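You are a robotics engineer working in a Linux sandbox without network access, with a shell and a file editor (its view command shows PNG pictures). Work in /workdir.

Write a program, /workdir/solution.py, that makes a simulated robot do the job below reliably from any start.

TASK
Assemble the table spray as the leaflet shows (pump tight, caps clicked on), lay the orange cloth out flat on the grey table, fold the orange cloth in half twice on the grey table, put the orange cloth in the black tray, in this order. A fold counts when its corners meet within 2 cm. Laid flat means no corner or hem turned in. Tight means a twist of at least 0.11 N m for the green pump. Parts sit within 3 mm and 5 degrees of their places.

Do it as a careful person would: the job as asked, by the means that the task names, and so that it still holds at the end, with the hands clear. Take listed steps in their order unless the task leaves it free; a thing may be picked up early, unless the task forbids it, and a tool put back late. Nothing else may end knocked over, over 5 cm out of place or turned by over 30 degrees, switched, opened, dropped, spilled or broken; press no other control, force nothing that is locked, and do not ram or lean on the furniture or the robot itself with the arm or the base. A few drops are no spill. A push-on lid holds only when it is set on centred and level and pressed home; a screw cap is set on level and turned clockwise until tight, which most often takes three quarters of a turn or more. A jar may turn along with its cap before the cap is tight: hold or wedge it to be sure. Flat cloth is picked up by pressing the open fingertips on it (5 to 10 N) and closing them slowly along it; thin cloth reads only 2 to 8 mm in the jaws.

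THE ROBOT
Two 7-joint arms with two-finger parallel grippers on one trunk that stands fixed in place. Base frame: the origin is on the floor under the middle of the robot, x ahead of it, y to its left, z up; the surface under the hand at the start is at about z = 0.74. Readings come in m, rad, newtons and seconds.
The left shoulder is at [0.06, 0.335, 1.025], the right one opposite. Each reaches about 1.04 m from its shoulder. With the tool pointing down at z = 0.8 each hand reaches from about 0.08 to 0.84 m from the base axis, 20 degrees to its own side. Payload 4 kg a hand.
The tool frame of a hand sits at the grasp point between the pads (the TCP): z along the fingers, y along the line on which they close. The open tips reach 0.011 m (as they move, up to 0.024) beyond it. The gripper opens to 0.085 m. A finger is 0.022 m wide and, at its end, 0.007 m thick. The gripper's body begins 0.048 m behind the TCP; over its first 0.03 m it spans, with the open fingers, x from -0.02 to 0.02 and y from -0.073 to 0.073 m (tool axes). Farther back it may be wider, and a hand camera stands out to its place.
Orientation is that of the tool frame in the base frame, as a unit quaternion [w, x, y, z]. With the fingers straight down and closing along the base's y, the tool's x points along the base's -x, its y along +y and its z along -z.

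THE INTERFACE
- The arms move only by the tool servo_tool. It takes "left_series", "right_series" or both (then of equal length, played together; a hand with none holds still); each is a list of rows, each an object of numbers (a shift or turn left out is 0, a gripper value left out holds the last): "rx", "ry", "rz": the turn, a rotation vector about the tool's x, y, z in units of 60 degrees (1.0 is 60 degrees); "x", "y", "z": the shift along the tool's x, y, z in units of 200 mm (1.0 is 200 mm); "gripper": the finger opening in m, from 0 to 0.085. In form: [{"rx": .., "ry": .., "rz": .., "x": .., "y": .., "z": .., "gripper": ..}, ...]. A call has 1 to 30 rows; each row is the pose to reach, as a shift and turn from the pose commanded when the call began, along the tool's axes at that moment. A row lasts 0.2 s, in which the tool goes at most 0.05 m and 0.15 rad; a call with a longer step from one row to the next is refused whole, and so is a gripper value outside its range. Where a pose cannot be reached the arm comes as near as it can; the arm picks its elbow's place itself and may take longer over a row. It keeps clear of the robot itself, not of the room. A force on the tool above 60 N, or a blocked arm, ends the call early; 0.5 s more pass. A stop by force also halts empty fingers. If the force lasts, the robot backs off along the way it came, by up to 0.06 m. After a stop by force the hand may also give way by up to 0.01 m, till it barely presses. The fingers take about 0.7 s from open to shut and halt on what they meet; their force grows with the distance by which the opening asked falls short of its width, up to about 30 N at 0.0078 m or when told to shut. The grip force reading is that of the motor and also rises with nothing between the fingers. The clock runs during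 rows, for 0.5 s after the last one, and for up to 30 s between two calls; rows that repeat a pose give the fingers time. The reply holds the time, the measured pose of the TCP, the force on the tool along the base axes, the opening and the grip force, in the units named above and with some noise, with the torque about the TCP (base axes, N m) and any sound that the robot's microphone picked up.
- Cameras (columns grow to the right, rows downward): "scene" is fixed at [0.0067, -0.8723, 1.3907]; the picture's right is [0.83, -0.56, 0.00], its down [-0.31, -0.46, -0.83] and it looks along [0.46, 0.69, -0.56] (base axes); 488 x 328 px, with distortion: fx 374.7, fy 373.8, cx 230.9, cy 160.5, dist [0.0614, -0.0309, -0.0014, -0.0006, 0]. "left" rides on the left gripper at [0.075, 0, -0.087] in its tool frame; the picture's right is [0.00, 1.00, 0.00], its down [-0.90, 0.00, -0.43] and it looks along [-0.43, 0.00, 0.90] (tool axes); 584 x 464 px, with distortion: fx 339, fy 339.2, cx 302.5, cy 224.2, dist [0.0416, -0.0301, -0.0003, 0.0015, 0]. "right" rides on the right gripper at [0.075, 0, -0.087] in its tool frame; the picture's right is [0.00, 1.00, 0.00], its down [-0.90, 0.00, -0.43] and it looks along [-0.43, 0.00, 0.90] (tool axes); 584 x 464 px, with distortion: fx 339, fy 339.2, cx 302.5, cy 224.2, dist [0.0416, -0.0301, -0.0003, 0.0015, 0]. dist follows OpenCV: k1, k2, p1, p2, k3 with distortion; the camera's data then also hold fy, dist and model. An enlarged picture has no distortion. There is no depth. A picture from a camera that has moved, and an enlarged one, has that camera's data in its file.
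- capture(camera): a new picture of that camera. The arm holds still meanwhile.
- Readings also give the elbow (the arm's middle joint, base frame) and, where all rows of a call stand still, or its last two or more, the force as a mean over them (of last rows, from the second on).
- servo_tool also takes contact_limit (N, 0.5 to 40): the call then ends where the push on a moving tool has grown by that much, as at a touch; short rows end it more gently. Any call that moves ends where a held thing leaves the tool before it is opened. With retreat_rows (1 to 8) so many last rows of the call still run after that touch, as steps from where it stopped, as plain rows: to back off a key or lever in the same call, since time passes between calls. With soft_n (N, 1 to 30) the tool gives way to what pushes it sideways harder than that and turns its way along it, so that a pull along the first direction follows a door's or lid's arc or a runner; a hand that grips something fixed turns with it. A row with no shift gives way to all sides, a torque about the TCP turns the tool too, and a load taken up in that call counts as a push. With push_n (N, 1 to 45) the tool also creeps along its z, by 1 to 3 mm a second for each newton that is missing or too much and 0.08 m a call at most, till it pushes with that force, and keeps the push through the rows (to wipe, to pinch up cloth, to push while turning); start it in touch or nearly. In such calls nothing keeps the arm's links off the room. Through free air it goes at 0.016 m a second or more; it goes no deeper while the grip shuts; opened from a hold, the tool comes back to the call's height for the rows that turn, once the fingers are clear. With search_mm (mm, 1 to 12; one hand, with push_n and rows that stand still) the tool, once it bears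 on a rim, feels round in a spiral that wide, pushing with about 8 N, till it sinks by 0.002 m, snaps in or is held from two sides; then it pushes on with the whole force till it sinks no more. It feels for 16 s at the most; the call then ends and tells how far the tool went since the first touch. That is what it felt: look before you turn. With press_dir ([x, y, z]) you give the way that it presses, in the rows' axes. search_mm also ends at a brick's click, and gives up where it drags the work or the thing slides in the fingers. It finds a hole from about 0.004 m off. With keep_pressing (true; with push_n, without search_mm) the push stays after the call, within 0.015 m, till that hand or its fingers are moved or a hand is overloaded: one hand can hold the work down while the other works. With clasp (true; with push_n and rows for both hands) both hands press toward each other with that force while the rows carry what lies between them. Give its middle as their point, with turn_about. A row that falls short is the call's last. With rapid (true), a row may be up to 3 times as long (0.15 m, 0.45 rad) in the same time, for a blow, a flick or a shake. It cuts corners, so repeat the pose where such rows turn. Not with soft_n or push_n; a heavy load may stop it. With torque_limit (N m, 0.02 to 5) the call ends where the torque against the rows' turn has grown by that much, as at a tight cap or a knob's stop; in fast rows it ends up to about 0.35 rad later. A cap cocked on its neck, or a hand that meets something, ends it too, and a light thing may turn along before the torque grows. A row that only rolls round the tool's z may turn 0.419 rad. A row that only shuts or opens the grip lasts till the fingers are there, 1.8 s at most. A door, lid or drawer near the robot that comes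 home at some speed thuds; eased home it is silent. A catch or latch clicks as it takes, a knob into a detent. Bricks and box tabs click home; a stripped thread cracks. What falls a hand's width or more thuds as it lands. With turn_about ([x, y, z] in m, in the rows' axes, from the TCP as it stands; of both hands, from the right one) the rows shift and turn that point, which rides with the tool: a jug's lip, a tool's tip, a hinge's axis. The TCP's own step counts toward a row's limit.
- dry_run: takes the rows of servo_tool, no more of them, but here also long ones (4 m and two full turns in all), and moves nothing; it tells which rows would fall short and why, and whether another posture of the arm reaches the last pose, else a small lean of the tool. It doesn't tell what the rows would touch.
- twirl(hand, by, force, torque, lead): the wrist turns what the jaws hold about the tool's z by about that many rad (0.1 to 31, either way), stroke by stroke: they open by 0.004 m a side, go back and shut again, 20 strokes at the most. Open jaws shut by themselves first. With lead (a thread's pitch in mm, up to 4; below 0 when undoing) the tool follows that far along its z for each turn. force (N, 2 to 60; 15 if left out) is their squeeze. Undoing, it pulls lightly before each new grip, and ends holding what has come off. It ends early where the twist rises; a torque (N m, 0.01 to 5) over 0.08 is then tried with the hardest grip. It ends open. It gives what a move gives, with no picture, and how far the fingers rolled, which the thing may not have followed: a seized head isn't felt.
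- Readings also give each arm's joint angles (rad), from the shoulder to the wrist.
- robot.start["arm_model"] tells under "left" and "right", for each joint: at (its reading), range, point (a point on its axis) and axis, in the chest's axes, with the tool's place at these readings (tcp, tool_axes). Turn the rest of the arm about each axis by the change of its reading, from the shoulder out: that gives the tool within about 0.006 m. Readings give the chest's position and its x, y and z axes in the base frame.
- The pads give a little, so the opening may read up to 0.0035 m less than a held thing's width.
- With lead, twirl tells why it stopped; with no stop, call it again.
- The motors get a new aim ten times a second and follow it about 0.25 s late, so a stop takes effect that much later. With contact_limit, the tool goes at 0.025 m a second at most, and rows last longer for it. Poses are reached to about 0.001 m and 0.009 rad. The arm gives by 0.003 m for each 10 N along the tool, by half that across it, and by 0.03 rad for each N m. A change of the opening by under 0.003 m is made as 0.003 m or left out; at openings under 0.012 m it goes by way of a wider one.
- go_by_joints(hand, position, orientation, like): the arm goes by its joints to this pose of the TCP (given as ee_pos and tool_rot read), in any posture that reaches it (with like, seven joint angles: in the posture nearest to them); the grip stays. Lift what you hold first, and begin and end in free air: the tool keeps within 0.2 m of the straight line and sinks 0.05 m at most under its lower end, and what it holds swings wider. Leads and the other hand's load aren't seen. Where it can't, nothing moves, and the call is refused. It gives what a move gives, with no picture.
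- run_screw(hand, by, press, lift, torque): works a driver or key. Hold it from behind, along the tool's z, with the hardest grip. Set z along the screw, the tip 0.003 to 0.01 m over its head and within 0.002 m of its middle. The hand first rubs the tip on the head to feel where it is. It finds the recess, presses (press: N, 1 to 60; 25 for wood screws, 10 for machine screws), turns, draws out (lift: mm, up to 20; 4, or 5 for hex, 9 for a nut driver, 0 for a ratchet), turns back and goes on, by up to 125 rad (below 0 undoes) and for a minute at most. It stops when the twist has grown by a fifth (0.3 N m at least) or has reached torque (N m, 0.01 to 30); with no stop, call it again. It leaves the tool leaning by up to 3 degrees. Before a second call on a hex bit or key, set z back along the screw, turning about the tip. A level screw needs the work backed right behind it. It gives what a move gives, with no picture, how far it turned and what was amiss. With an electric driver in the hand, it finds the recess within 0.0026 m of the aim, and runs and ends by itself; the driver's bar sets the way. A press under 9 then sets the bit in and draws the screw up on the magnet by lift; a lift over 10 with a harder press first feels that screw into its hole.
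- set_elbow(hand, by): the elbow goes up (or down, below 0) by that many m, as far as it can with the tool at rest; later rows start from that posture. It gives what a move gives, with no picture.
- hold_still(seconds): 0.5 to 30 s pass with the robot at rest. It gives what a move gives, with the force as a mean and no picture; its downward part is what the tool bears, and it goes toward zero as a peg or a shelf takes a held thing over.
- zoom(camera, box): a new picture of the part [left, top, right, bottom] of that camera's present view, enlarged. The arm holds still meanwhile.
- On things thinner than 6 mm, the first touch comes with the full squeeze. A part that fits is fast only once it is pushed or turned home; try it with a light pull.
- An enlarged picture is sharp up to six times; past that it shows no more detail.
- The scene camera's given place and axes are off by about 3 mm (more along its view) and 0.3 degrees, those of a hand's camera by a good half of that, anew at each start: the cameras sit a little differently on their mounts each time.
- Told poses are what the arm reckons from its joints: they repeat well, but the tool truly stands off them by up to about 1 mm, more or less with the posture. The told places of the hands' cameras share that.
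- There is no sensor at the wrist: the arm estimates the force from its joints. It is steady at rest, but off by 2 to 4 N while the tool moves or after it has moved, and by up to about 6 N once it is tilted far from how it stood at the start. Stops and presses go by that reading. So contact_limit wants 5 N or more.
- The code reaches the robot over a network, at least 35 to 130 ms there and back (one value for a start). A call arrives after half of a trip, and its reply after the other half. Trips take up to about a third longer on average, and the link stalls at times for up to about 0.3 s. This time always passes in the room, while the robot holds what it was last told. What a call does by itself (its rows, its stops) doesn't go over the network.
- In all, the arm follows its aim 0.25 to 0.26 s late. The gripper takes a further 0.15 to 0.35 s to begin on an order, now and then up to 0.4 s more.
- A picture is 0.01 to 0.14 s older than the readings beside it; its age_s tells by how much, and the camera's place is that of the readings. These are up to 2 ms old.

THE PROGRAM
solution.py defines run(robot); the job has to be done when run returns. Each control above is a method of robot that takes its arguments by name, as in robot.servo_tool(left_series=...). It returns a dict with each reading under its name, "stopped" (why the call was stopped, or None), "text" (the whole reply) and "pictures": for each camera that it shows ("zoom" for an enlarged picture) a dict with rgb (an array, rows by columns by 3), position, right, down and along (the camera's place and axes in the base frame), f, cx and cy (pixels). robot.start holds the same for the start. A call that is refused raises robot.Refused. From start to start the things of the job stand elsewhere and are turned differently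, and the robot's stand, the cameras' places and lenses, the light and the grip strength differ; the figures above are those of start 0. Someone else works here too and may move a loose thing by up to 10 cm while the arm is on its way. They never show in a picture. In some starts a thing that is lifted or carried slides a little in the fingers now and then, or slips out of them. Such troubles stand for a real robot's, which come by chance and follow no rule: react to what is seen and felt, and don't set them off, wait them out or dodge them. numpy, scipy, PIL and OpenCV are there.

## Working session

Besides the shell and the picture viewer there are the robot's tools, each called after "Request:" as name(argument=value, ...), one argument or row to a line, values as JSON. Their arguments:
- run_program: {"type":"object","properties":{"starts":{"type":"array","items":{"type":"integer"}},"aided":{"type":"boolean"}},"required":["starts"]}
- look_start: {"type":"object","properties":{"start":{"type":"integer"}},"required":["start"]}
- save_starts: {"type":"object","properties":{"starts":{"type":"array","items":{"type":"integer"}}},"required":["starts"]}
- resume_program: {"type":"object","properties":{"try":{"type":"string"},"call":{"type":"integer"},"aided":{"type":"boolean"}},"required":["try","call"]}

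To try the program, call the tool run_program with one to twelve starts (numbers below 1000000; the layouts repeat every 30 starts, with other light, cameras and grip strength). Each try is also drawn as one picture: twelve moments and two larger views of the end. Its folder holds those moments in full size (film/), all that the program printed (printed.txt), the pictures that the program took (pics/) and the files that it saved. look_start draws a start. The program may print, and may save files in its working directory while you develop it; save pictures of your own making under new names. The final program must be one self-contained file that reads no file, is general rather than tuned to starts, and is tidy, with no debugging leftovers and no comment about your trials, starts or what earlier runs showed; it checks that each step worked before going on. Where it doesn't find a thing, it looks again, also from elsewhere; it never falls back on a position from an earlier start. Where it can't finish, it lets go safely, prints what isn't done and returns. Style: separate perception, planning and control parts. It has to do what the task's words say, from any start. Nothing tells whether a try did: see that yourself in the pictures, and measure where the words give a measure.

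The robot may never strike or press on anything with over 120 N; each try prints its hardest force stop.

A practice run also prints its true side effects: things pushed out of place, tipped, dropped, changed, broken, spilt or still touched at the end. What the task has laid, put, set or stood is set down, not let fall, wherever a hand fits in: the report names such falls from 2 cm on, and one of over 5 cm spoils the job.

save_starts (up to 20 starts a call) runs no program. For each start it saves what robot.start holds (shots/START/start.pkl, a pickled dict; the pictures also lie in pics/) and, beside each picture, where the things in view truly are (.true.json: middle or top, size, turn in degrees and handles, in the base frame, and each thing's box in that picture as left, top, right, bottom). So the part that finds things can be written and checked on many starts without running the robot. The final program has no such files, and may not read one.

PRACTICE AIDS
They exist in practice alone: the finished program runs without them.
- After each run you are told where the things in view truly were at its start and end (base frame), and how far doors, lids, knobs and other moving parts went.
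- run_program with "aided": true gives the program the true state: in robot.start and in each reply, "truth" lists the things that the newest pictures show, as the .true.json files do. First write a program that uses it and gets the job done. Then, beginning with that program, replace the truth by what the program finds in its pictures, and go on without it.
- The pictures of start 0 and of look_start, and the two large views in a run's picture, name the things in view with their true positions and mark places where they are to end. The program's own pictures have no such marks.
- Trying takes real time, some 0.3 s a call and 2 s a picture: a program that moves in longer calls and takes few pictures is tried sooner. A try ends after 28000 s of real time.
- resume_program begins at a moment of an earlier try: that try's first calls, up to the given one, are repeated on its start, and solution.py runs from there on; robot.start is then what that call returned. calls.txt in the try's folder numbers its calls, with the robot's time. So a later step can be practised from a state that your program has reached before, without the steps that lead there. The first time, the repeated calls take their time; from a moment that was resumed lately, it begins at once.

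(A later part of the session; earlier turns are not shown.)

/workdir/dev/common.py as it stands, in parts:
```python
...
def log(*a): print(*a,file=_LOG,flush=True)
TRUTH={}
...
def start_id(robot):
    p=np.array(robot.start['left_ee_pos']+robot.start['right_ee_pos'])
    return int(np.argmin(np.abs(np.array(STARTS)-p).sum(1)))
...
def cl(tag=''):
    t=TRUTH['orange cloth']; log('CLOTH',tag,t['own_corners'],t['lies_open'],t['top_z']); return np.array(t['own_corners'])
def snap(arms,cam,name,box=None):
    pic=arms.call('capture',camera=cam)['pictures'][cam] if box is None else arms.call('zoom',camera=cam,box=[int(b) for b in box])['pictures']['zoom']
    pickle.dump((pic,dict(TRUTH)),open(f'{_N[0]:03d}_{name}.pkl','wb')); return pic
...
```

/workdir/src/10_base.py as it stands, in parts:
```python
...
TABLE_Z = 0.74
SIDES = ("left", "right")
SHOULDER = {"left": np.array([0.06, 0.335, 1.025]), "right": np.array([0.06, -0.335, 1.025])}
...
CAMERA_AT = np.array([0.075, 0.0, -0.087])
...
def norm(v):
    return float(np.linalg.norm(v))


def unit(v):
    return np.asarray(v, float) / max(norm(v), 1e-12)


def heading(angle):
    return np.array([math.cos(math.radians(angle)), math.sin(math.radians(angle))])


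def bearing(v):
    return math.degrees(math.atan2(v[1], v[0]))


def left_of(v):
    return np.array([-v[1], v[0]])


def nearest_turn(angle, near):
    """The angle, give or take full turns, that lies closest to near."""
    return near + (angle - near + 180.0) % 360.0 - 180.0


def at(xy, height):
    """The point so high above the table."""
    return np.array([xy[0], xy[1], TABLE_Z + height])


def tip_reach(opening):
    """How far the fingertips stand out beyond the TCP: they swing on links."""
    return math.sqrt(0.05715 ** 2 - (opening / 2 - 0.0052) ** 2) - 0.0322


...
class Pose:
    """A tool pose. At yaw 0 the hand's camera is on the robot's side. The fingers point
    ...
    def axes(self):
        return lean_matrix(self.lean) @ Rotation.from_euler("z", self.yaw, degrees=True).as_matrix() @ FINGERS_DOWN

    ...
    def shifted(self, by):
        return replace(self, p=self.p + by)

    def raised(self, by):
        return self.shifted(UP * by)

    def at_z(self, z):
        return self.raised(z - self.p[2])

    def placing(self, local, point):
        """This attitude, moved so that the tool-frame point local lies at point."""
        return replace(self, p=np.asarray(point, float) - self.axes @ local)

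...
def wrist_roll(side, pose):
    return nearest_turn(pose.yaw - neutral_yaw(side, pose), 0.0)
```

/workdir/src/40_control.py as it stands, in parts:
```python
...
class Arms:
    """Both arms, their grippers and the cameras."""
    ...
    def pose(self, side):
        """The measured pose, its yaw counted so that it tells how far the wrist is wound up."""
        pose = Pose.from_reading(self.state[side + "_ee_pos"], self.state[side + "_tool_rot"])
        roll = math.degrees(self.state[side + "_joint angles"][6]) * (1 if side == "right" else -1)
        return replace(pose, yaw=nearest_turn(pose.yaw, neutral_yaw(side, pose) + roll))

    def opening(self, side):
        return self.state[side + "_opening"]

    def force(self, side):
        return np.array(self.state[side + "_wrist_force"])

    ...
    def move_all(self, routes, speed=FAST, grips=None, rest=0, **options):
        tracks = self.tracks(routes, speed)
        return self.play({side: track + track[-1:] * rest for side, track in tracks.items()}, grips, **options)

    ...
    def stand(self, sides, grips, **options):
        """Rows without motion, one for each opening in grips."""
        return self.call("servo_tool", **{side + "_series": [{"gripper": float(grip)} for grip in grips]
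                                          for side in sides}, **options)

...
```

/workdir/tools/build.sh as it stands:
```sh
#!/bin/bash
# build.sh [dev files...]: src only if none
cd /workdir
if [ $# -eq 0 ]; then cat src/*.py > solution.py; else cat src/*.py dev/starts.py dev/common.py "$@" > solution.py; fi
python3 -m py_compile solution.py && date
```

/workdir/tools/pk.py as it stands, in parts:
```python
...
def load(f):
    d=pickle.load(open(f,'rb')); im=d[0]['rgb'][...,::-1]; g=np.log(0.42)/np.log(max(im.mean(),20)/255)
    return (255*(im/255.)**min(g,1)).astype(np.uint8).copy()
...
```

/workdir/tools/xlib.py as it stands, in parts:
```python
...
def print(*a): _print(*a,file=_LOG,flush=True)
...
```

View /workdir/v/a.png

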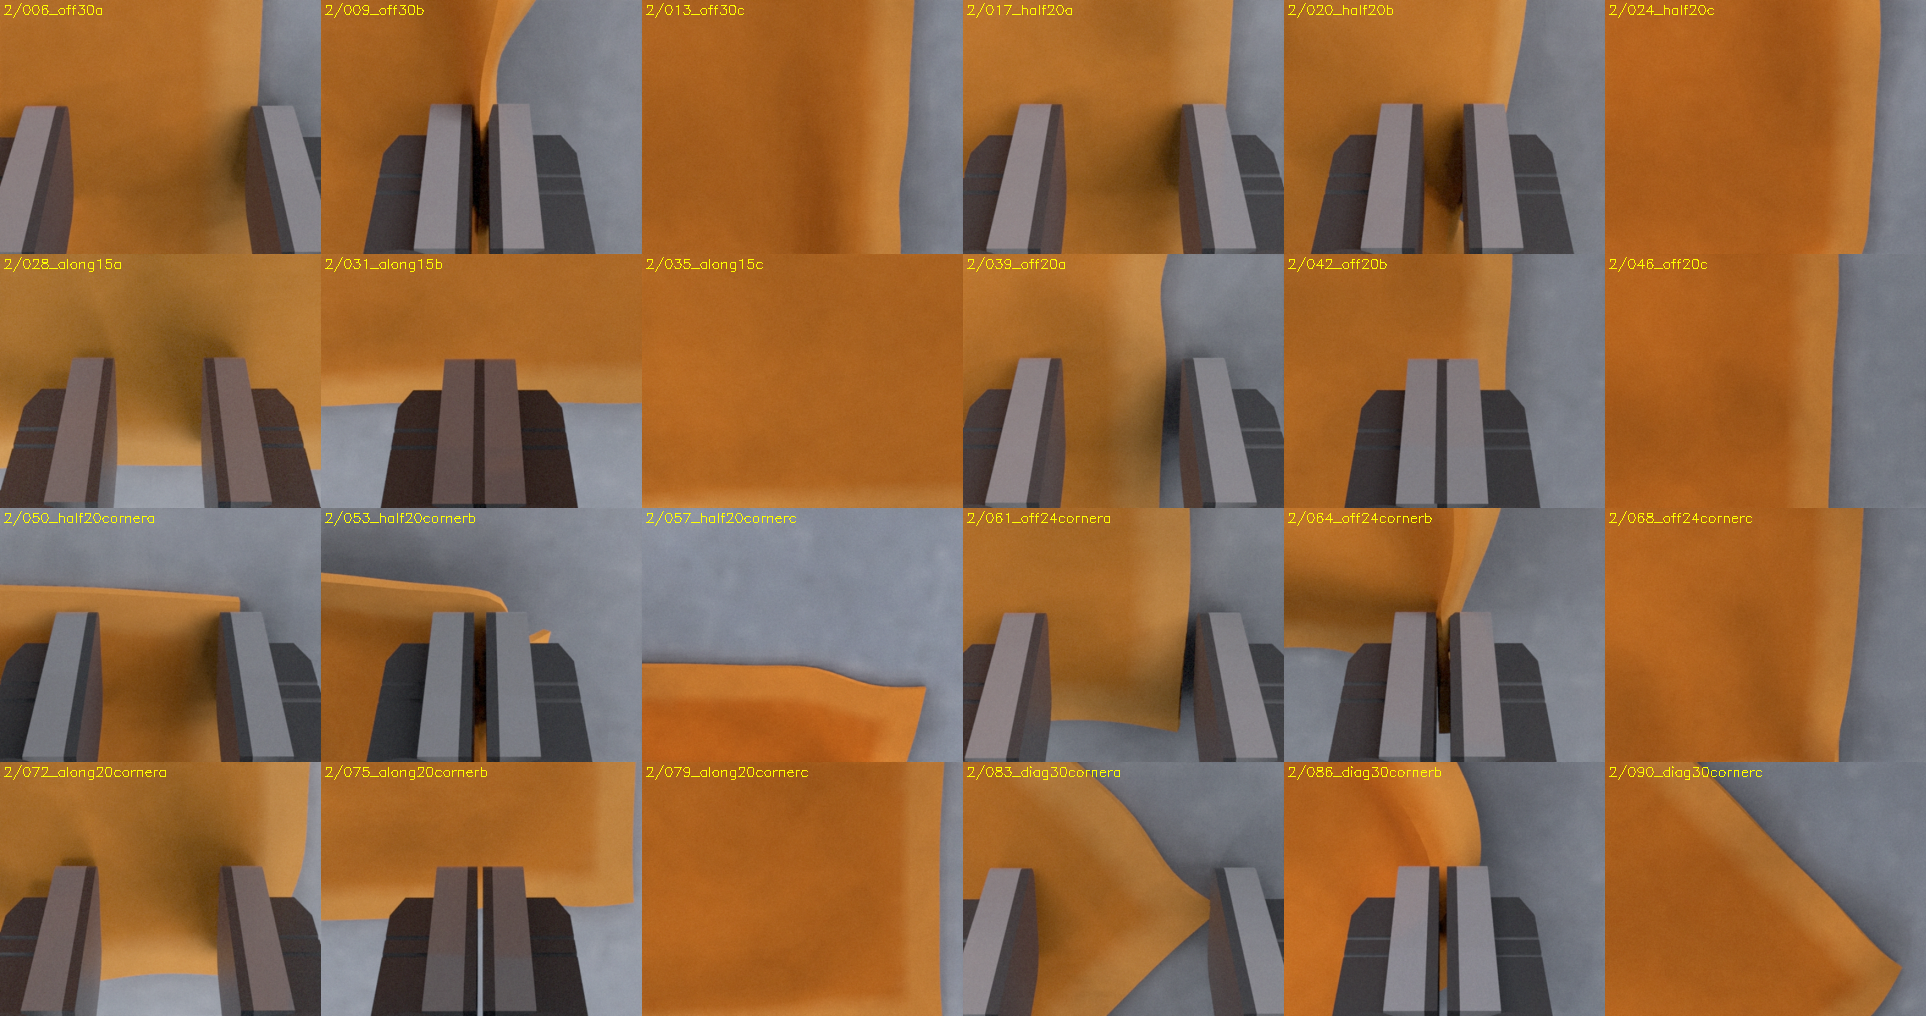

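```bash
cd /workdir; ls . src dev tools runs; cat dev/common.py | tail -8; python3 - <<'E'
import json,numpy as np
for s in range(30):
    T={}
    for c in ['scene','left','right']:
        for t in json.load(open(f'shots/{s}/pics/000_{c}.true.json'))['things']: T[t['name']]=t
    if 'leaflet' in T and 'grey table' in T:
        L=T['leaflet']; tb=T['grey table']['top']; a=np.radians(L['yaw']); u=np.array([np.cos(a),np.sin(a)]); n=np.array([-u[1],u[0]]); c=np.array(L['centre'][:2])
        ends=[c-n*0.0965+k*0.21*u for k in(-1,1)]
        print(s,'front from edge',[np.round(e-[tb[0]-0.34,tb[1]],3).tolist() for e in ends],'tray',np.round(np.array(T['cloth tray']['top'][:2])-[tb[0]-0.34,tb[1]],3),T['cloth tray']['yaw'])
E
```

```text
.:
__pycache__
dev
log.txt
pics
runs
shots
solution.py
src
start0
tools
v

dev:
cloth1.py
cloth2.py
common.py
starts.py

runs:
003_start0
004_start1
004_start8
005_start0
005_start7
006_start16
006_start2
006_start22
006_start4
007_start2

src:
10_base.py
40_control.py

tools:
build.sh
c0.py
c1.py
c2.py
e1.py
pk.py
sheet.py
xlib.py
def snap(arms,cam,name,box=None):
    pic=arms.call('capture',camera=cam)['pictures'][cam] if box is None else arms.call('zoom',camera=cam,box=[int(b) for b in box])['pictures']['zoom']
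    pickle.dump((pic,dict(TRUTH)),open(f'{_N[0]:03d}_{name}.pkl','wb')); return pic
def tipshot(arms,side,name,w=70):
    return snap(arms,side,name,[302-w,275-w*0.9,302+w,275+w*0.7])
def sym(side,p,closing,lean=(0,0)):
    c=[Pose(p,closing+k,np.array(lean,float)) for k in(90,-90)]
    return min(c,key=lambda q:abs(wrist_roll(side,q)))
0 front from edge [[0.485, 0.302], [0.47, -0.118]] tray [ 0.185 -0.34 ] -102.0
1 front from edge [[0.46, 0.377], [0.475, -0.043]] tray [ 0.265 -0.303] -68.0
2 front from edge [[0.47, 0.363], [0.404, -0.052]] tray [ 0.226 -0.346] -109.0
3 front from edge [[0.465, 0.246], [0.45, -0.174]] tray [ 0.169 -0.304] -127.0
13 front from edge [[0.407, 0.278], [0.436, -0.141]] tray [ 0.144 -0.318] -98.0
14 front from edge [[0.326, 0.137], [0.456, -0.263]] tray [ 0.177 -0.295] -92.0
15 front from edge [[0.472, 0.375], [0.457, -0.045]] tray [ 0.294 -0.339] -58.0
16 front from edge [[0.413, 0.162], [0.391, -0.258]] tray [ 0.214 -0.298] -83.0
18 front from edge [[0.404, 0.355], [0.419, -0.065]] tray [ 0.266 -0.37 ] -99.0
23 front from edge [[0.364, 0.229], [0.4, -0.19]] tray [ 0.141 -0.276] -103.0
24 front from edge [[0.461, 0.281], [0.41, -0.136]] tray [ 0.238 -0.345] -112.0
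27 front from edge [[0.471, 0.419], [0.412, 0.003]] tray [ 0.197 -0.287] -94.0
29 front from edge [[0.453, 0.171], [0.453, -0.249]] tray [ 0.171 -0.289] -69.0
```

```bash
cd /workdir; cat > src/30_planning.py <<'E'
# ======================================================================================
# Planning: reach and clearance
# ======================================================================================

UPPER_ARM, FOREARM = 0.4208, 0.3143
AMPLE = 0.03                                      # more clearance than this is worth no more


@dataclass(frozen=True)
class Post:
    """An upright cylinder that stands on the table."""
    xy: np.ndarray
    radius: float
    height: float

    def distance(self, points):
        out = np.linalg.norm(points[:, :2] - self.xy, axis=1) - self.radius
        over = points[:, 2] - TABLE_Z - self.height
        return np.where((out > 0) & (over > 0), np.hypot(out, over), np.maximum(out, over))


@dataclass(frozen=True)
class Block:
    """A box that stands on the table; its side toward -angle leans back by slope for each unit of height."""
    xy: np.ndarray
    angle: float
    half: tuple
    height: float
    slope: float = 0.0

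    def distance(self, points):
        along = (points[:, :2] - self.xy) @ heading(self.angle)
        across = (points[:, :2] - self.xy) @ heading(self.angle + 90)
        rise = points[:, 2] - TABLE_Z
        front = (self.slope * rise - along - self.half[0]) / math.hypot(1.0, self.slope)
        gaps = np.array([np.maximum(front, along - self.half[0]), np.abs(across) - self.half[1]])
        level = np.where((gaps > 0).all(axis=0), np.hypot(*gaps), gaps.max(axis=0))
        return np.maximum(level, rise - self.height)


HAND_BALLS = np.array([
    [0, 0, -0.07, 0.024], [0, 0.022, -0.08, 0.022], [0, -0.022, -0.08, 0.022],
    [0, 0.055, -0.072, 0.018], [0, -0.055, -0.072, 0.018],
    [0, 0, -0.125, 0.041], [0, 0, -0.165, 0.041], [0, 0, -0.21, 0.043], [0, 0, -0.26, 0.05], [0, 0, -0.31, 0.065],
    [0.08, 0, -0.098, 0.021], [0.052, 0, -0.115, 0.012], [0.056, 0.022, -0.152, 0.024], [0.056, -0.022, -0.152, 0.024],
    [-0.039, 0, -0.095, 0.024], [-0.039, 0, -0.108, 0.022]])


def finger_balls(opening):
    """Spheres (x, y, z, radius) in the tool frame round both fingers."""
    tip, half = tip_reach(opening), opening / 2
    one = [[x, half + 0.004, tip - back, 0.0065] for x in (-0.006, 0.006) for back in (0.006, 0.018, 0.03)]
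    one += [[0, half + 0.016, tip - 0.052, 0.017], [0, half / 2 + 0.037, tip - 0.07, 0.017]]
    return np.array(one + [[x, -y, z, radius] for x, y, z, radius in one])


def hand_balls(pose, opening):
    balls = np.vstack([HAND_BALLS, finger_balls(opening)])
    return pose.p + balls[:, :3] @ pose.axes.T, balls[:, 3]


def elbow_place(side, pose):
    """About where the arm puts its elbow: up, and a little to the outside."""
    line = pose.wrist - SHOULDER[side]
    length = min(max(norm(line), 0.2), UPPER_ARM + FOREARM)
    along = (UPPER_ARM ** 2 - FOREARM ** 2 + length ** 2) / (2 * length)
    way, outward = unit(line), np.array([-0.2, math.copysign(0.25, SHOULDER[side][1]), 1.0])
    return SHOULDER[side] + way * along + unit(outward - way * (outward @ way)) * math.sqrt(
        max(UPPER_ARM ** 2 - along ** 2, 0.0))


def reach_margin(side, pose):
    """How far (m; angles scaled to suit) the pose lies inside what the arm can do."""
    line = pose.wrist - SHOULDER[side]
    bend = math.degrees(math.acos(np.clip(unit(pose.wrist - elbow_place(side, pose)) @ pose.axes[:, 2], -1, 1)))
    centres, radii = hand_balls(pose, 0.04)
    column = Post(SHOULDER[side][:2], 0.07, 0.36)
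    return min(0.725 - norm(line), norm(line) - 0.27, norm(line[:2]) - 0.12, (113 - bend) * 0.003,
               (162 - abs(wrist_roll(side, pose))) * 0.002, float((column.distance(centres) - radii).min()) - 0.01)


def clearance(pose, opening, solids):
    centres, radii = hand_balls(pose, opening)
    body = len(HAND_BALLS)
    gaps = [(centres[:body, 2] - radii[:body]).min() - TABLE_Z]
    return float(min(gaps + [(solid.distance(centres) - radii).min() for solid in solids]))


def arm_balls(side, pose, opening):
    centres, radii = hand_balls(pose, opening)
    links = np.vstack([np.linspace(pose.wrist, elbow_place(side, pose), 7),
                       np.linspace(elbow_place(side, pose), SHOULDER[side], 8)])
    return np.vstack([centres, links]), np.r_[radii, np.full(len(links), 0.06)]


def arm_gap(poses, opening):
    """The least distance between the two arms."""
    (a, ra), (b, rb) = (arm_balls(side, poses[side], opening) for side in SIDES)
    return float((np.linalg.norm(a[:, None] - b[None], axis=2) - ra[:, None] - rb[None]).min())


def fitness(side, poses, opening, solids):
    """The tightest margin of one hand over the poses; below zero they will not do."""
    return min([AMPLE] + [min(reach_margin(side, pose), clearance(pose, opening, solids) - 0.005) for pose in poses])


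def pair_gap(routes, opening):
    return min([AMPLE] + [arm_gap(dict(zip(SIDES, poses)), opening) - 0.015
                          for poses in zip(routes["left"], routes["right"])])


def best(options):
    """Of (score, plan) pairs, the one with the highest score."""
    return max(options, key=lambda option: option[0], default=(-math.inf, None))

E
cat > dev/cloth3.py <<'E'
W=0.036
def true_solids():
    S=[]
    for n,t in TRUTH.items():
        if n=='leaflet': S.append(Block(np.array(t['centre'][:2]),t['yaw']+90,(0.0965,0.21),0.265,0.52))
        elif n=='cloth tray': S.append(Block(np.array(t['top'][:2]),t['yaw'],(0.11,0.11),0.03))
        elif n in('white mister bottle','pump stand','green pump','blue cover'): S.append(Post(np.array(t['centre'][:2]),t['size'][0]*(0.68 if n=='pump stand' else 0.5),t['foot_top_z'][1]-TABLE_Z))
    return S
def tip(xy,h,yaw,lean=(0,0),w=W): return Pose(np.zeros(3),yaw,np.array(lean,float)).placing([0,0,tip_reach(w)],at(xy,h))
def park(side): return Pose(np.array([0.33,0.47 if side=='left' else -0.47,1.02]),180.)
def overhead(arms,xy,name,h=0.44):
    side='right' if xy[1]<0.02 else 'left'; other='left' if side=='right' else 'right'
    opts=[]
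    for yaw in (90,135,180,225,270):
      for back in (0,0.05,0.1):
        q=Pose(np.zeros(3),yaw,-heading(yaw)*12+[back*110,0]).placing(CAMERA_AT,at(xy-[back,0],h)); opts.append((fitness(side,[q],0.085,[])-back*0.1-abs(yaw-180)*1e-5,q))
    q=best(opts)[1]
    arms.move_all({side:[arms.pose(side).at_z(0.95),q],other:[arms.pose(other).at_z(0.95),park(other)]},grips={side:0.085})
    snap(arms,side,name); return cl(name)
def pinch_all(arms,Q,f=6,w=W):
    arms.move_all({s:[arms.pose(s).at_z(max(0.95,arms.pose(s).p[2])),q.at_z(0.93),q.raised(0.04)] for s,q in Q.items()},grips={s:w for s in Q})
    arms.move_all({s:[q.raised(0.005)] for s,q in Q.items()},speed=0.012)
    arms.stand(list(Q),[w]*6,push_n=f)
    arms.stand(list(Q),list(np.linspace(w,0,5)[1:])+[0],push_n=f)
    arms.move_all({s:[q.raised(0.012)] for s,q in Q.items()},speed=0.006,grips={s:0 for s in Q}); log('held',[arms.opening(s) for s in Q])
    return min(arms.opening(s) for s in Q)>0.0007
def tension(arms):
    t=unit(arms.pose('left').p-arms.pose('right').p); return float((arms.force('right')-arms.force('left'))@t)/2
def do_lay(arms,G,yc,edge,xfar,w=W):
    """G: two (xy, inward, tangent toward the other)"""
    S=true_solids(); opts=[]
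    for order in ((0,1),(1,0)):
        R={}
        for s,i in zip(SIDES,order):
            xy,n,t=G[i]; sg=1 if s=='left' else -1
            turn=nearest_turn(-90*sg-bearing(t),0); o=[]
            for yaw in (bearing(n)+90,bearing(n)-90):
                for k in (0,15,-15):
                    q=tip(xy,0,yaw,k*left_of(n)); e=tip([edge+0.1,yc+sg*0.14],0.3,yaw+turn)
                    ok=abs(wrist_roll(s,e)-wrist_roll(s,q)-turn)<120
                    o.append((fitness(s,[q,e],W,S)-abs(k)*2e-4-(not ok),(q,yaw+turn)))
            R[s]=best(o)
        rot=abs(nearest_turn(bearing(G[order[0]][0]-G[order[1]][0]),90)-90)
        opts.append((min(R['left'][0],R['right'][0],pair_gap({s:[R[s][1][0]] for s in SIDES},W))-rot*1e-4,R))
    sc,R=best(opts); log('plan',sc)
    if not pinch_all(arms,{s:R[s][1][0] for s in SIDES},w=w):
        arms.stand(SIDES,[0.04]); return
    P={s:arms.pose(s) for s in SIDES}; d=P['left'].p[:2]-P['right'].p[:2]; span=min(norm(d),0.25)-0.015; mid=(P['left'].p[:2]+P['right'].p[:2])/2
    def Q(s,c,h,sp,ang=90,lean=0,yaw=None): return tip(np.array(c)+heading(ang)*sp/2*(1 if s=='left' else -1),h,R[s][1][1] if yaw is None else yaw,(lean,0),0)
    x0=max(edge,0.25); a0=nearest_turn(bearing(d),90)
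    def route(s):
        y0=P[s].yaw; y1=y0+nearest_turn(R[s][1][1]-y0,0); out=[]
        for k,h in ((0,0.08),(0.33,0.2),(0.66,0.29),(1,0.35)): out.append(Q(s,mid+k*(np.array([x0+0.06,yc])-mid),h,span,a0+k*(90-a0),0,y0+k*(y1-y0)))
        return out
    arms.move_all({s:route(s) for s in SIDES},speed=0.03)
    for k in range(3):
        arms.move_all({s:[Q(s,[x0+0.06,yc],0.35,0.30)] for s in SIDES},speed=0.004,contact_limit=5); span=norm(arms.pose('left').p-arms.pose('right').p); log('span',span,tension(arms))
        if tension(arms)>1.5 or span>0.295: break
    cl('stretch'); span-=0.003
    arms.move_all({s:[Q(s,[x0,yc],0.31,span)] for s in SIDES},speed=0.02,rest=2); snap(arms,'scene','hang')
    arms.move_all({s:[Q(s,[x0+0.03,yc],0.26,span),Q(s,[xfar-0.13,yc],0.09,span,lean=0),Q(s,[xfar-0.06,yc],0.02,span),Q(s,[xfar-0.03,yc],0.006,span)] for s in SIDES},speed=0.02); cl('laid')
    arms.stand(SIDES,[0.03]); arms.move_all({s:[arms.pose(s).raised(0.06)] for s in SIDES},speed=0.02)
def corner_grasp(a,b,body,gap=0.003,side=0.012):
    t=unit(b-a); n=left_of(t); n=n if n@(body-a)>0 else -n
    return a+t*side+n*(W/2-gap),n,t
def do_fold(arms,src,dst,lean_end,short,gap=0.003,tilt=0,hk=0.36,name='f',side=0.012,drop=0.008):
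    S=true_solids(); body=(dst[0]+dst[1])/2; opts=[]
    for order in ((0,1),(1,0)):
        R={}
        for s,i in zip(SIDES,order):
            xy,n,t=corner_grasp(src[i],src[1-i],body,gap,side); t2=unit(dst[1-i]-dst[i]); n2=left_of(t2); n2=n2 if n2@n>0 else -n2
            end=dst[i]+t2*side-n2*short; X=norm(end-xy); o=[]
            for yaw in (bearing(n)+90,bearing(n)-90):
                rt=[tip(xy,0,yaw,tilt*t)]
                for a in np.linspace(0,np.pi,9)[1:]:
                    k=(1-np.cos(a))/2; k=0.5*k+0.5*a/np.pi
                    rt.append(tip(xy+k*(end-xy),hk*X*np.sin(a)+k*(drop+0.02*np.sin(np.radians(lean_end))),yaw+k*nearest_turn(bearing(n2)-bearing(n),0),tilt*t-n2*lean_end*k,0))
                o.append((fitness(s,rt,W,S),rt))
            R[s]=o
        for a in R['left']:
            for b in R['right']: 
                rt={'left':a[1],'right':b[1]}; opts.append((min(a[0],b[0],pair_gap(rt,W)),rt))
    sc,rt=best(opts); log('foldplan',sc)
    pinch_all(arms,{s:rt[s][0] for s in SIDES}); cl('pinched')
    arms.move_all({s:rt[s][1:] for s in SIDES},speed=0.018,rest=1); cl('over'); snap(arms,'left',name+'over')
    arms.stand(SIDES,[0.024]); arms.move_all({s:[arms.pose(s).shifted(-0.03*arms.pose(s).axes[:,2]),arms.pose(s).shifted(-0.03*arms.pose(s).axes[:,2]).raised(0.06)] for s in SIDES},speed=0.015)
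def run(robot):
    arms=Arms(robot); sid=start_id(robot)
    for t in robot.start['truth']: TRUTH[t['name']]=t
    edge=TRUTH['grey table']['top'][0]-0.34; tr=TRUTH['cloth tray']; a=np.radians(tr['yaw']%90)
    yc=tr['top'][1]+0.11*(np.cos(a)+np.sin(a))+0.175
    c=np.array(TRUTH['orange cloth']['centre'])[:2]; C=overhead(arms,c,'heap')[:,:2]
    G=[]
    for i,j in ((3,2),(2,3)):
        n=unit(c-C[i]); t=left_of(n); t=t if t@(C[j]-C[i])>0 else -t; G.append((C[i]+n*0.02,n,t))
    do_lay(arms,G,yc,edge,edge+0.34,0.044); c=np.array([edge+0.19,yc])
    for k in range(3):
        C=overhead(arms,c,f'lay{k}')[:,:2]
        L=[norm(C[i]-C[(i+1)%4]) for i in range(4)]; log('sides',np.array(L))
        if min(L)>0.287 and TRUTH['orange cloth']['lies_open']>0.96 or k==2: break
        i=int(np.argmax(np.array(L)+[0.01,0,0,0])); a,b=C[i],C[(i+1)%4]
        do_lay(arms,[corner_grasp(a,b,C.mean(0)),corner_grasp(b,a,C.mean(0))],yc,edge,edge+0.34)
    V={2:(0,0.025,0.003,0.003),5:(30,0.025,0.003,0.003),8:(30,0.025,-0.004,-0.004),9:(0,0.02,0.008,0.008),22:(30,0.02,0.008,0.008),24:(45,0.025,0.003,0.003)}[sid]
    o=np.argsort(C[:,0]); near=sorted(o[:2],key=lambda i:C[i,1]); far=sorted(o[2:],key=lambda i:C[i,1])
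    do_fold(arms,C[far],C[near],V[0],V[1],V[2],name='f1')
    C=overhead(arms,c-[0.07,0],'fold1',0.36)[:,:2]; log('ERR1',C[far]-C[near])
    n=unit((C[near[0]]-C[near[1]])); x=left_of(n); x=x if x[0]>0 else -x
    A=[(C[near[k]]+C[far[k]])/2 for k in (0,1)]
    do_fold(arms,[A[1],A[1]+x*0.135],[A[0],A[0]+x*0.135],V[0],V[1],V[3],tilt=12,name='f2',drop=0.014)
    C=overhead(arms,c-[0.07,0.07],'fold2',0.3); log('ERR2',C-C[near[0]])
E
tools/build.sh dev/cloth3.py
```

```text
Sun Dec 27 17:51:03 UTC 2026
```

Request:
run_program(
  starts=[2,5,8,9,22,24],
  aided=true,
)

```text
start 2: the program ran to its end; ended at 99 s after 38 calls; force stops 0; side effects: none; picture: runs/008_start2/film.png
truly, at the start (base frame, m): white mister bottle middle [0.548, 0.137, 0.803], turned 159.0 degrees; yellow neck ring middle [0.536, 0.333, 0.744], turned -175.0 degrees; green pump middle [0.47, 0.229, 0.809], turned -73.0 degrees; spray button middle [0.363, 0.277, 0.748], turned 31.0 degrees; blue cover middle [0.33, 0.325, 0.756], turned -176.0 degrees; orange cloth middle [0.437, -0.051, 0.756], its own corners [[0.527, -0.01, 0.745], [0.484, -0.1, 0.743], [0.485, -0.17, 0.741], [0.278, -0.02, 0.741]], 32% lying open; grey table top [0.58, -0.01, 0.74], turned -90.0 degrees; cloth tray top [0.466, -0.356, 0.744], turned -109.0 degrees; pump stand middle [0.47, 0.229, 0.786], turned -73.0 degrees; leaflet middle [0.772, 0.13, 0.873], turned -99.0 degrees
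truly, at the end (base frame, m): white mister bottle middle [0.548, 0.137, 0.803], turned 158.0 degrees; yellow neck ring middle [0.536, 0.333, 0.744], turned -175.0 degrees; green pump middle [0.47, 0.229, 0.809], turned -73.0 degrees; spray button middle [0.363, 0.277, 0.748], turned 31.0 degrees; blue cover middle [0.33, 0.325, 0.756], turned -176.0 degrees; orange cloth middle [0.353, -0.09, 0.746], its own corners [[0.289, -0.151, 0.756], [0.293, -0.151, 0.742], [0.264, -0.141, 0.741], [0.262, -0.167, 0.746]], 30% lying open; cloth tray top [0.466, -0.356, 0.744], turned -109.0 degrees; black tray middle [0.466, -0.356, 0.755], turned -109.0 degrees; pump stand middle [0.47, 0.229, 0.786], turned -73.0 degrees

start 5: the program ran to its end; ended at 168 s after 66 calls; force stops 0; side effects: none; picture: runs/008_start5/film.png
truly, at the start (base frame, m): white mister bottle middle [0.331, 0.276, 0.803], turned -165.0 degrees; yellow neck ring middle [0.538, 0.285, 0.744], turned 64.0 degrees; green pump middle [0.487, 0.423, 0.809], turned -70.0 degrees; spray button middle [0.424, 0.252, 0.748], turned -69.0 degrees; blue cover middle [0.471, 0.302, 0.756], turned -109.0 degrees; orange cloth middle [0.363, 0.054, 0.757], its own corners [[0.456, 0.095, 0.748], [0.426, 0.005, 0.743], [0.413, -0.06, 0.743], [0.217, 0.091, 0.753]], 29% lying open; grey table top [0.53, 0.09, 0.74], turned -90.0 degrees; cloth tray top [0.442, -0.28, 0.744], turned -110.0 degrees; pump stand middle [0.487, 0.423, 0.786], turned -70.0 degrees
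truly, at the end (base frame, m): white mister bottle middle [0.331, 0.276, 0.803], turned -165.0 degrees; yellow neck ring middle [0.538, 0.285, 0.744], turned 64.0 degrees; green pump middle [0.487, 0.423, 0.809], turned -70.0 degrees; spray button middle [0.424, 0.252, 0.748], turned -69.0 degrees; blue cover middle [0.471, 0.302, 0.756], turned -109.0 degrees; orange cloth middle [0.35, -0.051, 0.747], its own corners [[0.291, -0.133, 0.741], [0.305, -0.112, 0.742], [0.263, -0.099, 0.741], [0.271, -0.137, 0.743]], 30% lying open; grey table top [0.53, 0.09, 0.74], turned -90.0 degrees; cloth tray top [0.442, -0.28, 0.744], turned -110.0 degrees; pump stand middle [0.487, 0.423, 0.786], turned -70.0 degrees; black tray middle [0.442, -0.28, 0.755], turned -110.0 degrees

start 8: the program ran to its end; ended at 169 s after 69 calls; force stops 0; side effects: none; picture: runs/008_start8/film.png
truly, at the start (base frame, m): white mister bottle middle [0.552, 0.056, 0.803], turned -22.0 degrees; yellow neck ring middle [0.624, 0.118, 0.744], turned -15.0 degrees; green pump middle [0.659, 0.189, 0.809], turned -98.0 degrees; spray button middle [0.486, 0.246, 0.748], turned -52.0 degrees; blue cover middle [0.487, 0.067, 0.756], turned -76.0 degrees; orange cloth middle [0.57, -0.155, 0.755], its own corners [[0.662, -0.119, 0.745], [0.618, -0.2, 0.741], [0.62, -0.255, 0.744], [0.417, -0.115, 0.746]], 37% lying open; grey table top [0.68, -0.11, 0.74], turned -90.0 degrees; cloth tray top [0.613, -0.478, 0.744], turned -104.0 degrees; pump stand middle [0.659, 0.189, 0.786], turned -98.0 degrees; black tray middle [0.613, -0.478, 0.755], turned -104.0 degrees
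truly, at the end (base frame, m): white mister bottle middle [0.552, 0.056, 0.803], turned -22.0 degrees; yellow neck ring middle [0.624, 0.118, 0.744], turned -15.0 degrees; green pump middle [0.659, 0.189, 0.809], turned -98.0 degrees; spray button middle [0.486, 0.246, 0.748], turned -52.0 degrees; blue cover middle [0.487, 0.067, 0.756], turned -76.0 degrees; orange cloth middle [0.46, -0.171, 0.743], its own corners [[0.37, -0.032, 0.741], [0.387, -0.326, 0.748], [0.399, -0.318, 0.743], [0.402, -0.021, 0.741]], 55% lying open; grey table top [0.68, -0.11, 0.74], turned -90.0 degrees; cloth tray top [0.613, -0.478, 0.744], turned -104.0 degrees; black tray middle [0.613, -0.478, 0.755], turned -104.0 degrees; leaflet middle [0.868, -0.051, 0.873], turned -103.0 degrees

start 9: the program ran to its end; ended at 114 s after 58 calls; force stops 0; side effects: wiping cloth on the floor; picture: runs/008_start9/film.png
truly, at the start (base frame, m): white mister bottle middle [0.428, 0.433, 0.803], turned -87.0 degrees; yellow neck ring middle [0.509, 0.262, 0.744], turned -78.0 degrees; green pump middle [0.345, 0.331, 0.809], turned -62.0 degrees; spray button middle [0.393, 0.5, 0.748], turned -83.0 degrees; blue cover middle [0.293, 0.241, 0.756], turned 45.0 degrees; orange cloth middle [0.374, 0.047, 0.755], its own corners [[0.462, 0.117, 0.746], [0.421, 0.019, 0.741], [0.447, -0.006, 0.775], [0.223, 0.048, 0.747]], 36% lying open; grey table top [0.53, 0.09, 0.74], turned -90.0 degrees; cloth tray top [0.44, -0.273, 0.744], turned -126.0 degrees; pump stand middle [0.345, 0.331, 0.786], turned -62.0 degrees
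truly, at the end (base frame, m): white mister bottle middle [0.428, 0.433, 0.803], turned -87.0 degrees; yellow neck ring middle [0.509, 0.262, 0.744], turned -78.0 degrees; green pump middle [0.345, 0.331, 0.809], turned -62.0 degrees; spray button middle [0.393, 0.5, 0.748], turned -83.0 degrees; blue cover middle [0.293, 0.241, 0.756], turned 45.0 degrees; orange cloth middle [0.468, -0.504, 0.007], its own corners [[0.65, -0.43, 0.006], [0.484, -0.631, 0.004], [0.293, -0.583, 0.004], [0.526, -0.535, 0.001]], 58% lying open; grey table top [0.53, 0.09, 0.74], turned -90.0 degrees; cloth tray top [0.44, -0.273, 0.744], turned -126.0 degrees; black tray middle [0.44, -0.273, 0.755], turned -126.0 degrees

start 22: the program ran to its end; ended at 104 s after 40 calls; force stops 0; side effects: none; picture: runs/008_start22/film.png
truly, at the start (base frame, m): white mister bottle middle [0.337, 0.378, 0.803], turned -138.0 degrees; yellow neck ring middle [0.609, 0.231, 0.744], turned -56.0 degrees; green pump middle [0.641, 0.37, 0.809], turned -85.0 degrees; spray button middle [0.521, 0.3, 0.748], turned 56.0 degrees; blue cover middle [0.492, 0.449, 0.756], turned 52.0 degrees; orange cloth middle [0.455, 0.097, 0.756], its own corners [[0.543, 0.137, 0.745], [0.503, 0.051, 0.741], [0.494, -0.029, 0.741], [0.297, 0.111, 0.749]], 34% lying open; grey table top [0.63, 0.09, 0.74], turned -90.0 degrees; cloth tray top [0.473, -0.237, 0.744], turned -97.0 degrees; pump stand middle [0.641, 0.37, 0.786], turned -85.0 degrees
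truly, at the end (base frame, m): white mister bottle middle [0.337, 0.378, 0.803], turned -138.0 degrees; yellow neck ring middle [0.837, 0.42, 0.744], turned -29.0 degrees; green pump middle [0.641, 0.37, 0.809], turned -85.0 degrees; spray button middle [0.521, 0.3, 0.748], turned 56.0 degrees; blue cover middle [0.492, 0.449, 0.756], turned 52.0 degrees; orange cloth middle [0.4, 0.034, 0.747], its own corners [[0.322, -0.014, 0.754], [0.335, -0.03, 0.741], [0.314, -0.014, 0.751], [0.328, -0.052, 0.746]], 28% lying open; grey table top [0.63, 0.09, 0.74], turned -90.0 degrees; black tray middle [0.473, -0.237, 0.755], turned -97.0 degrees; leaflet middle [0.84, 0.063, 0.873], turned -99.0 degrees

start 24: the program ran to its end; ended at 172 s after 68 calls; force stops 0; side effects: none; picture: runs/008_start24/film.png
truly, at the start (base frame, m): white mister bottle middle [0.588, 0.283, 0.803], turned 89.0 degrees; yellow neck ring middle [0.57, 0.19, 0.744], turned 117.0 degrees; green pump middle [0.501, 0.346, 0.809], turned -88.0 degrees; spray button middle [0.405, 0.207, 0.748], turned -127.0 degrees; blue cover middle [0.35, 0.273, 0.756], turned 40.0 degrees; orange cloth middle [0.444, -0.05, 0.756], its own corners [[0.551, -0.027, 0.757], [0.481, -0.101, 0.741], [0.484, -0.179, 0.741], [0.284, -0.01, 0.747]], 40% lying open; grey table top [0.58, -0.01, 0.74], turned -90.0 degrees; cloth tray top [0.478, -0.355, 0.744], turned -112.0 degrees; pump stand middle [0.501, 0.346, 0.786], turned -88.0 degrees; leaflet middle [0.771, 0.051, 0.873], turned -97.0 degrees; black tray middle [0.478, -0.355, 0.755], turned -112.0 degrees
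truly, at the end (base frame, m): white mister bottle middle [0.588, 0.283, 0.803], turned 89.0 degrees; yellow neck ring middle [0.57, 0.19, 0.744], turned 117.0 degrees; green pump middle [0.501, 0.346, 0.809], turned -88.0 degrees; spray button middle [0.408, 0.209, 0.748], turned -117.0 degrees; blue cover middle [0.35, 0.273, 0.756], turned 40.0 degrees; orange cloth middle [0.372, -0.029, 0.745], its own corners [[0.403, 0.084, 0.75], [0.315, -0.184, 0.743], [0.288, -0.168, 0.747], [0.302, 0.12, 0.748]], 52% lying open; grey table top [0.58, -0.01, 0.74], turned -90.0 degrees; pump stand middle [0.501, 0.346, 0.786], turned -88.0 degrees; black tray middle [0.478, -0.355, 0.755], turned -112.0 degrees
```

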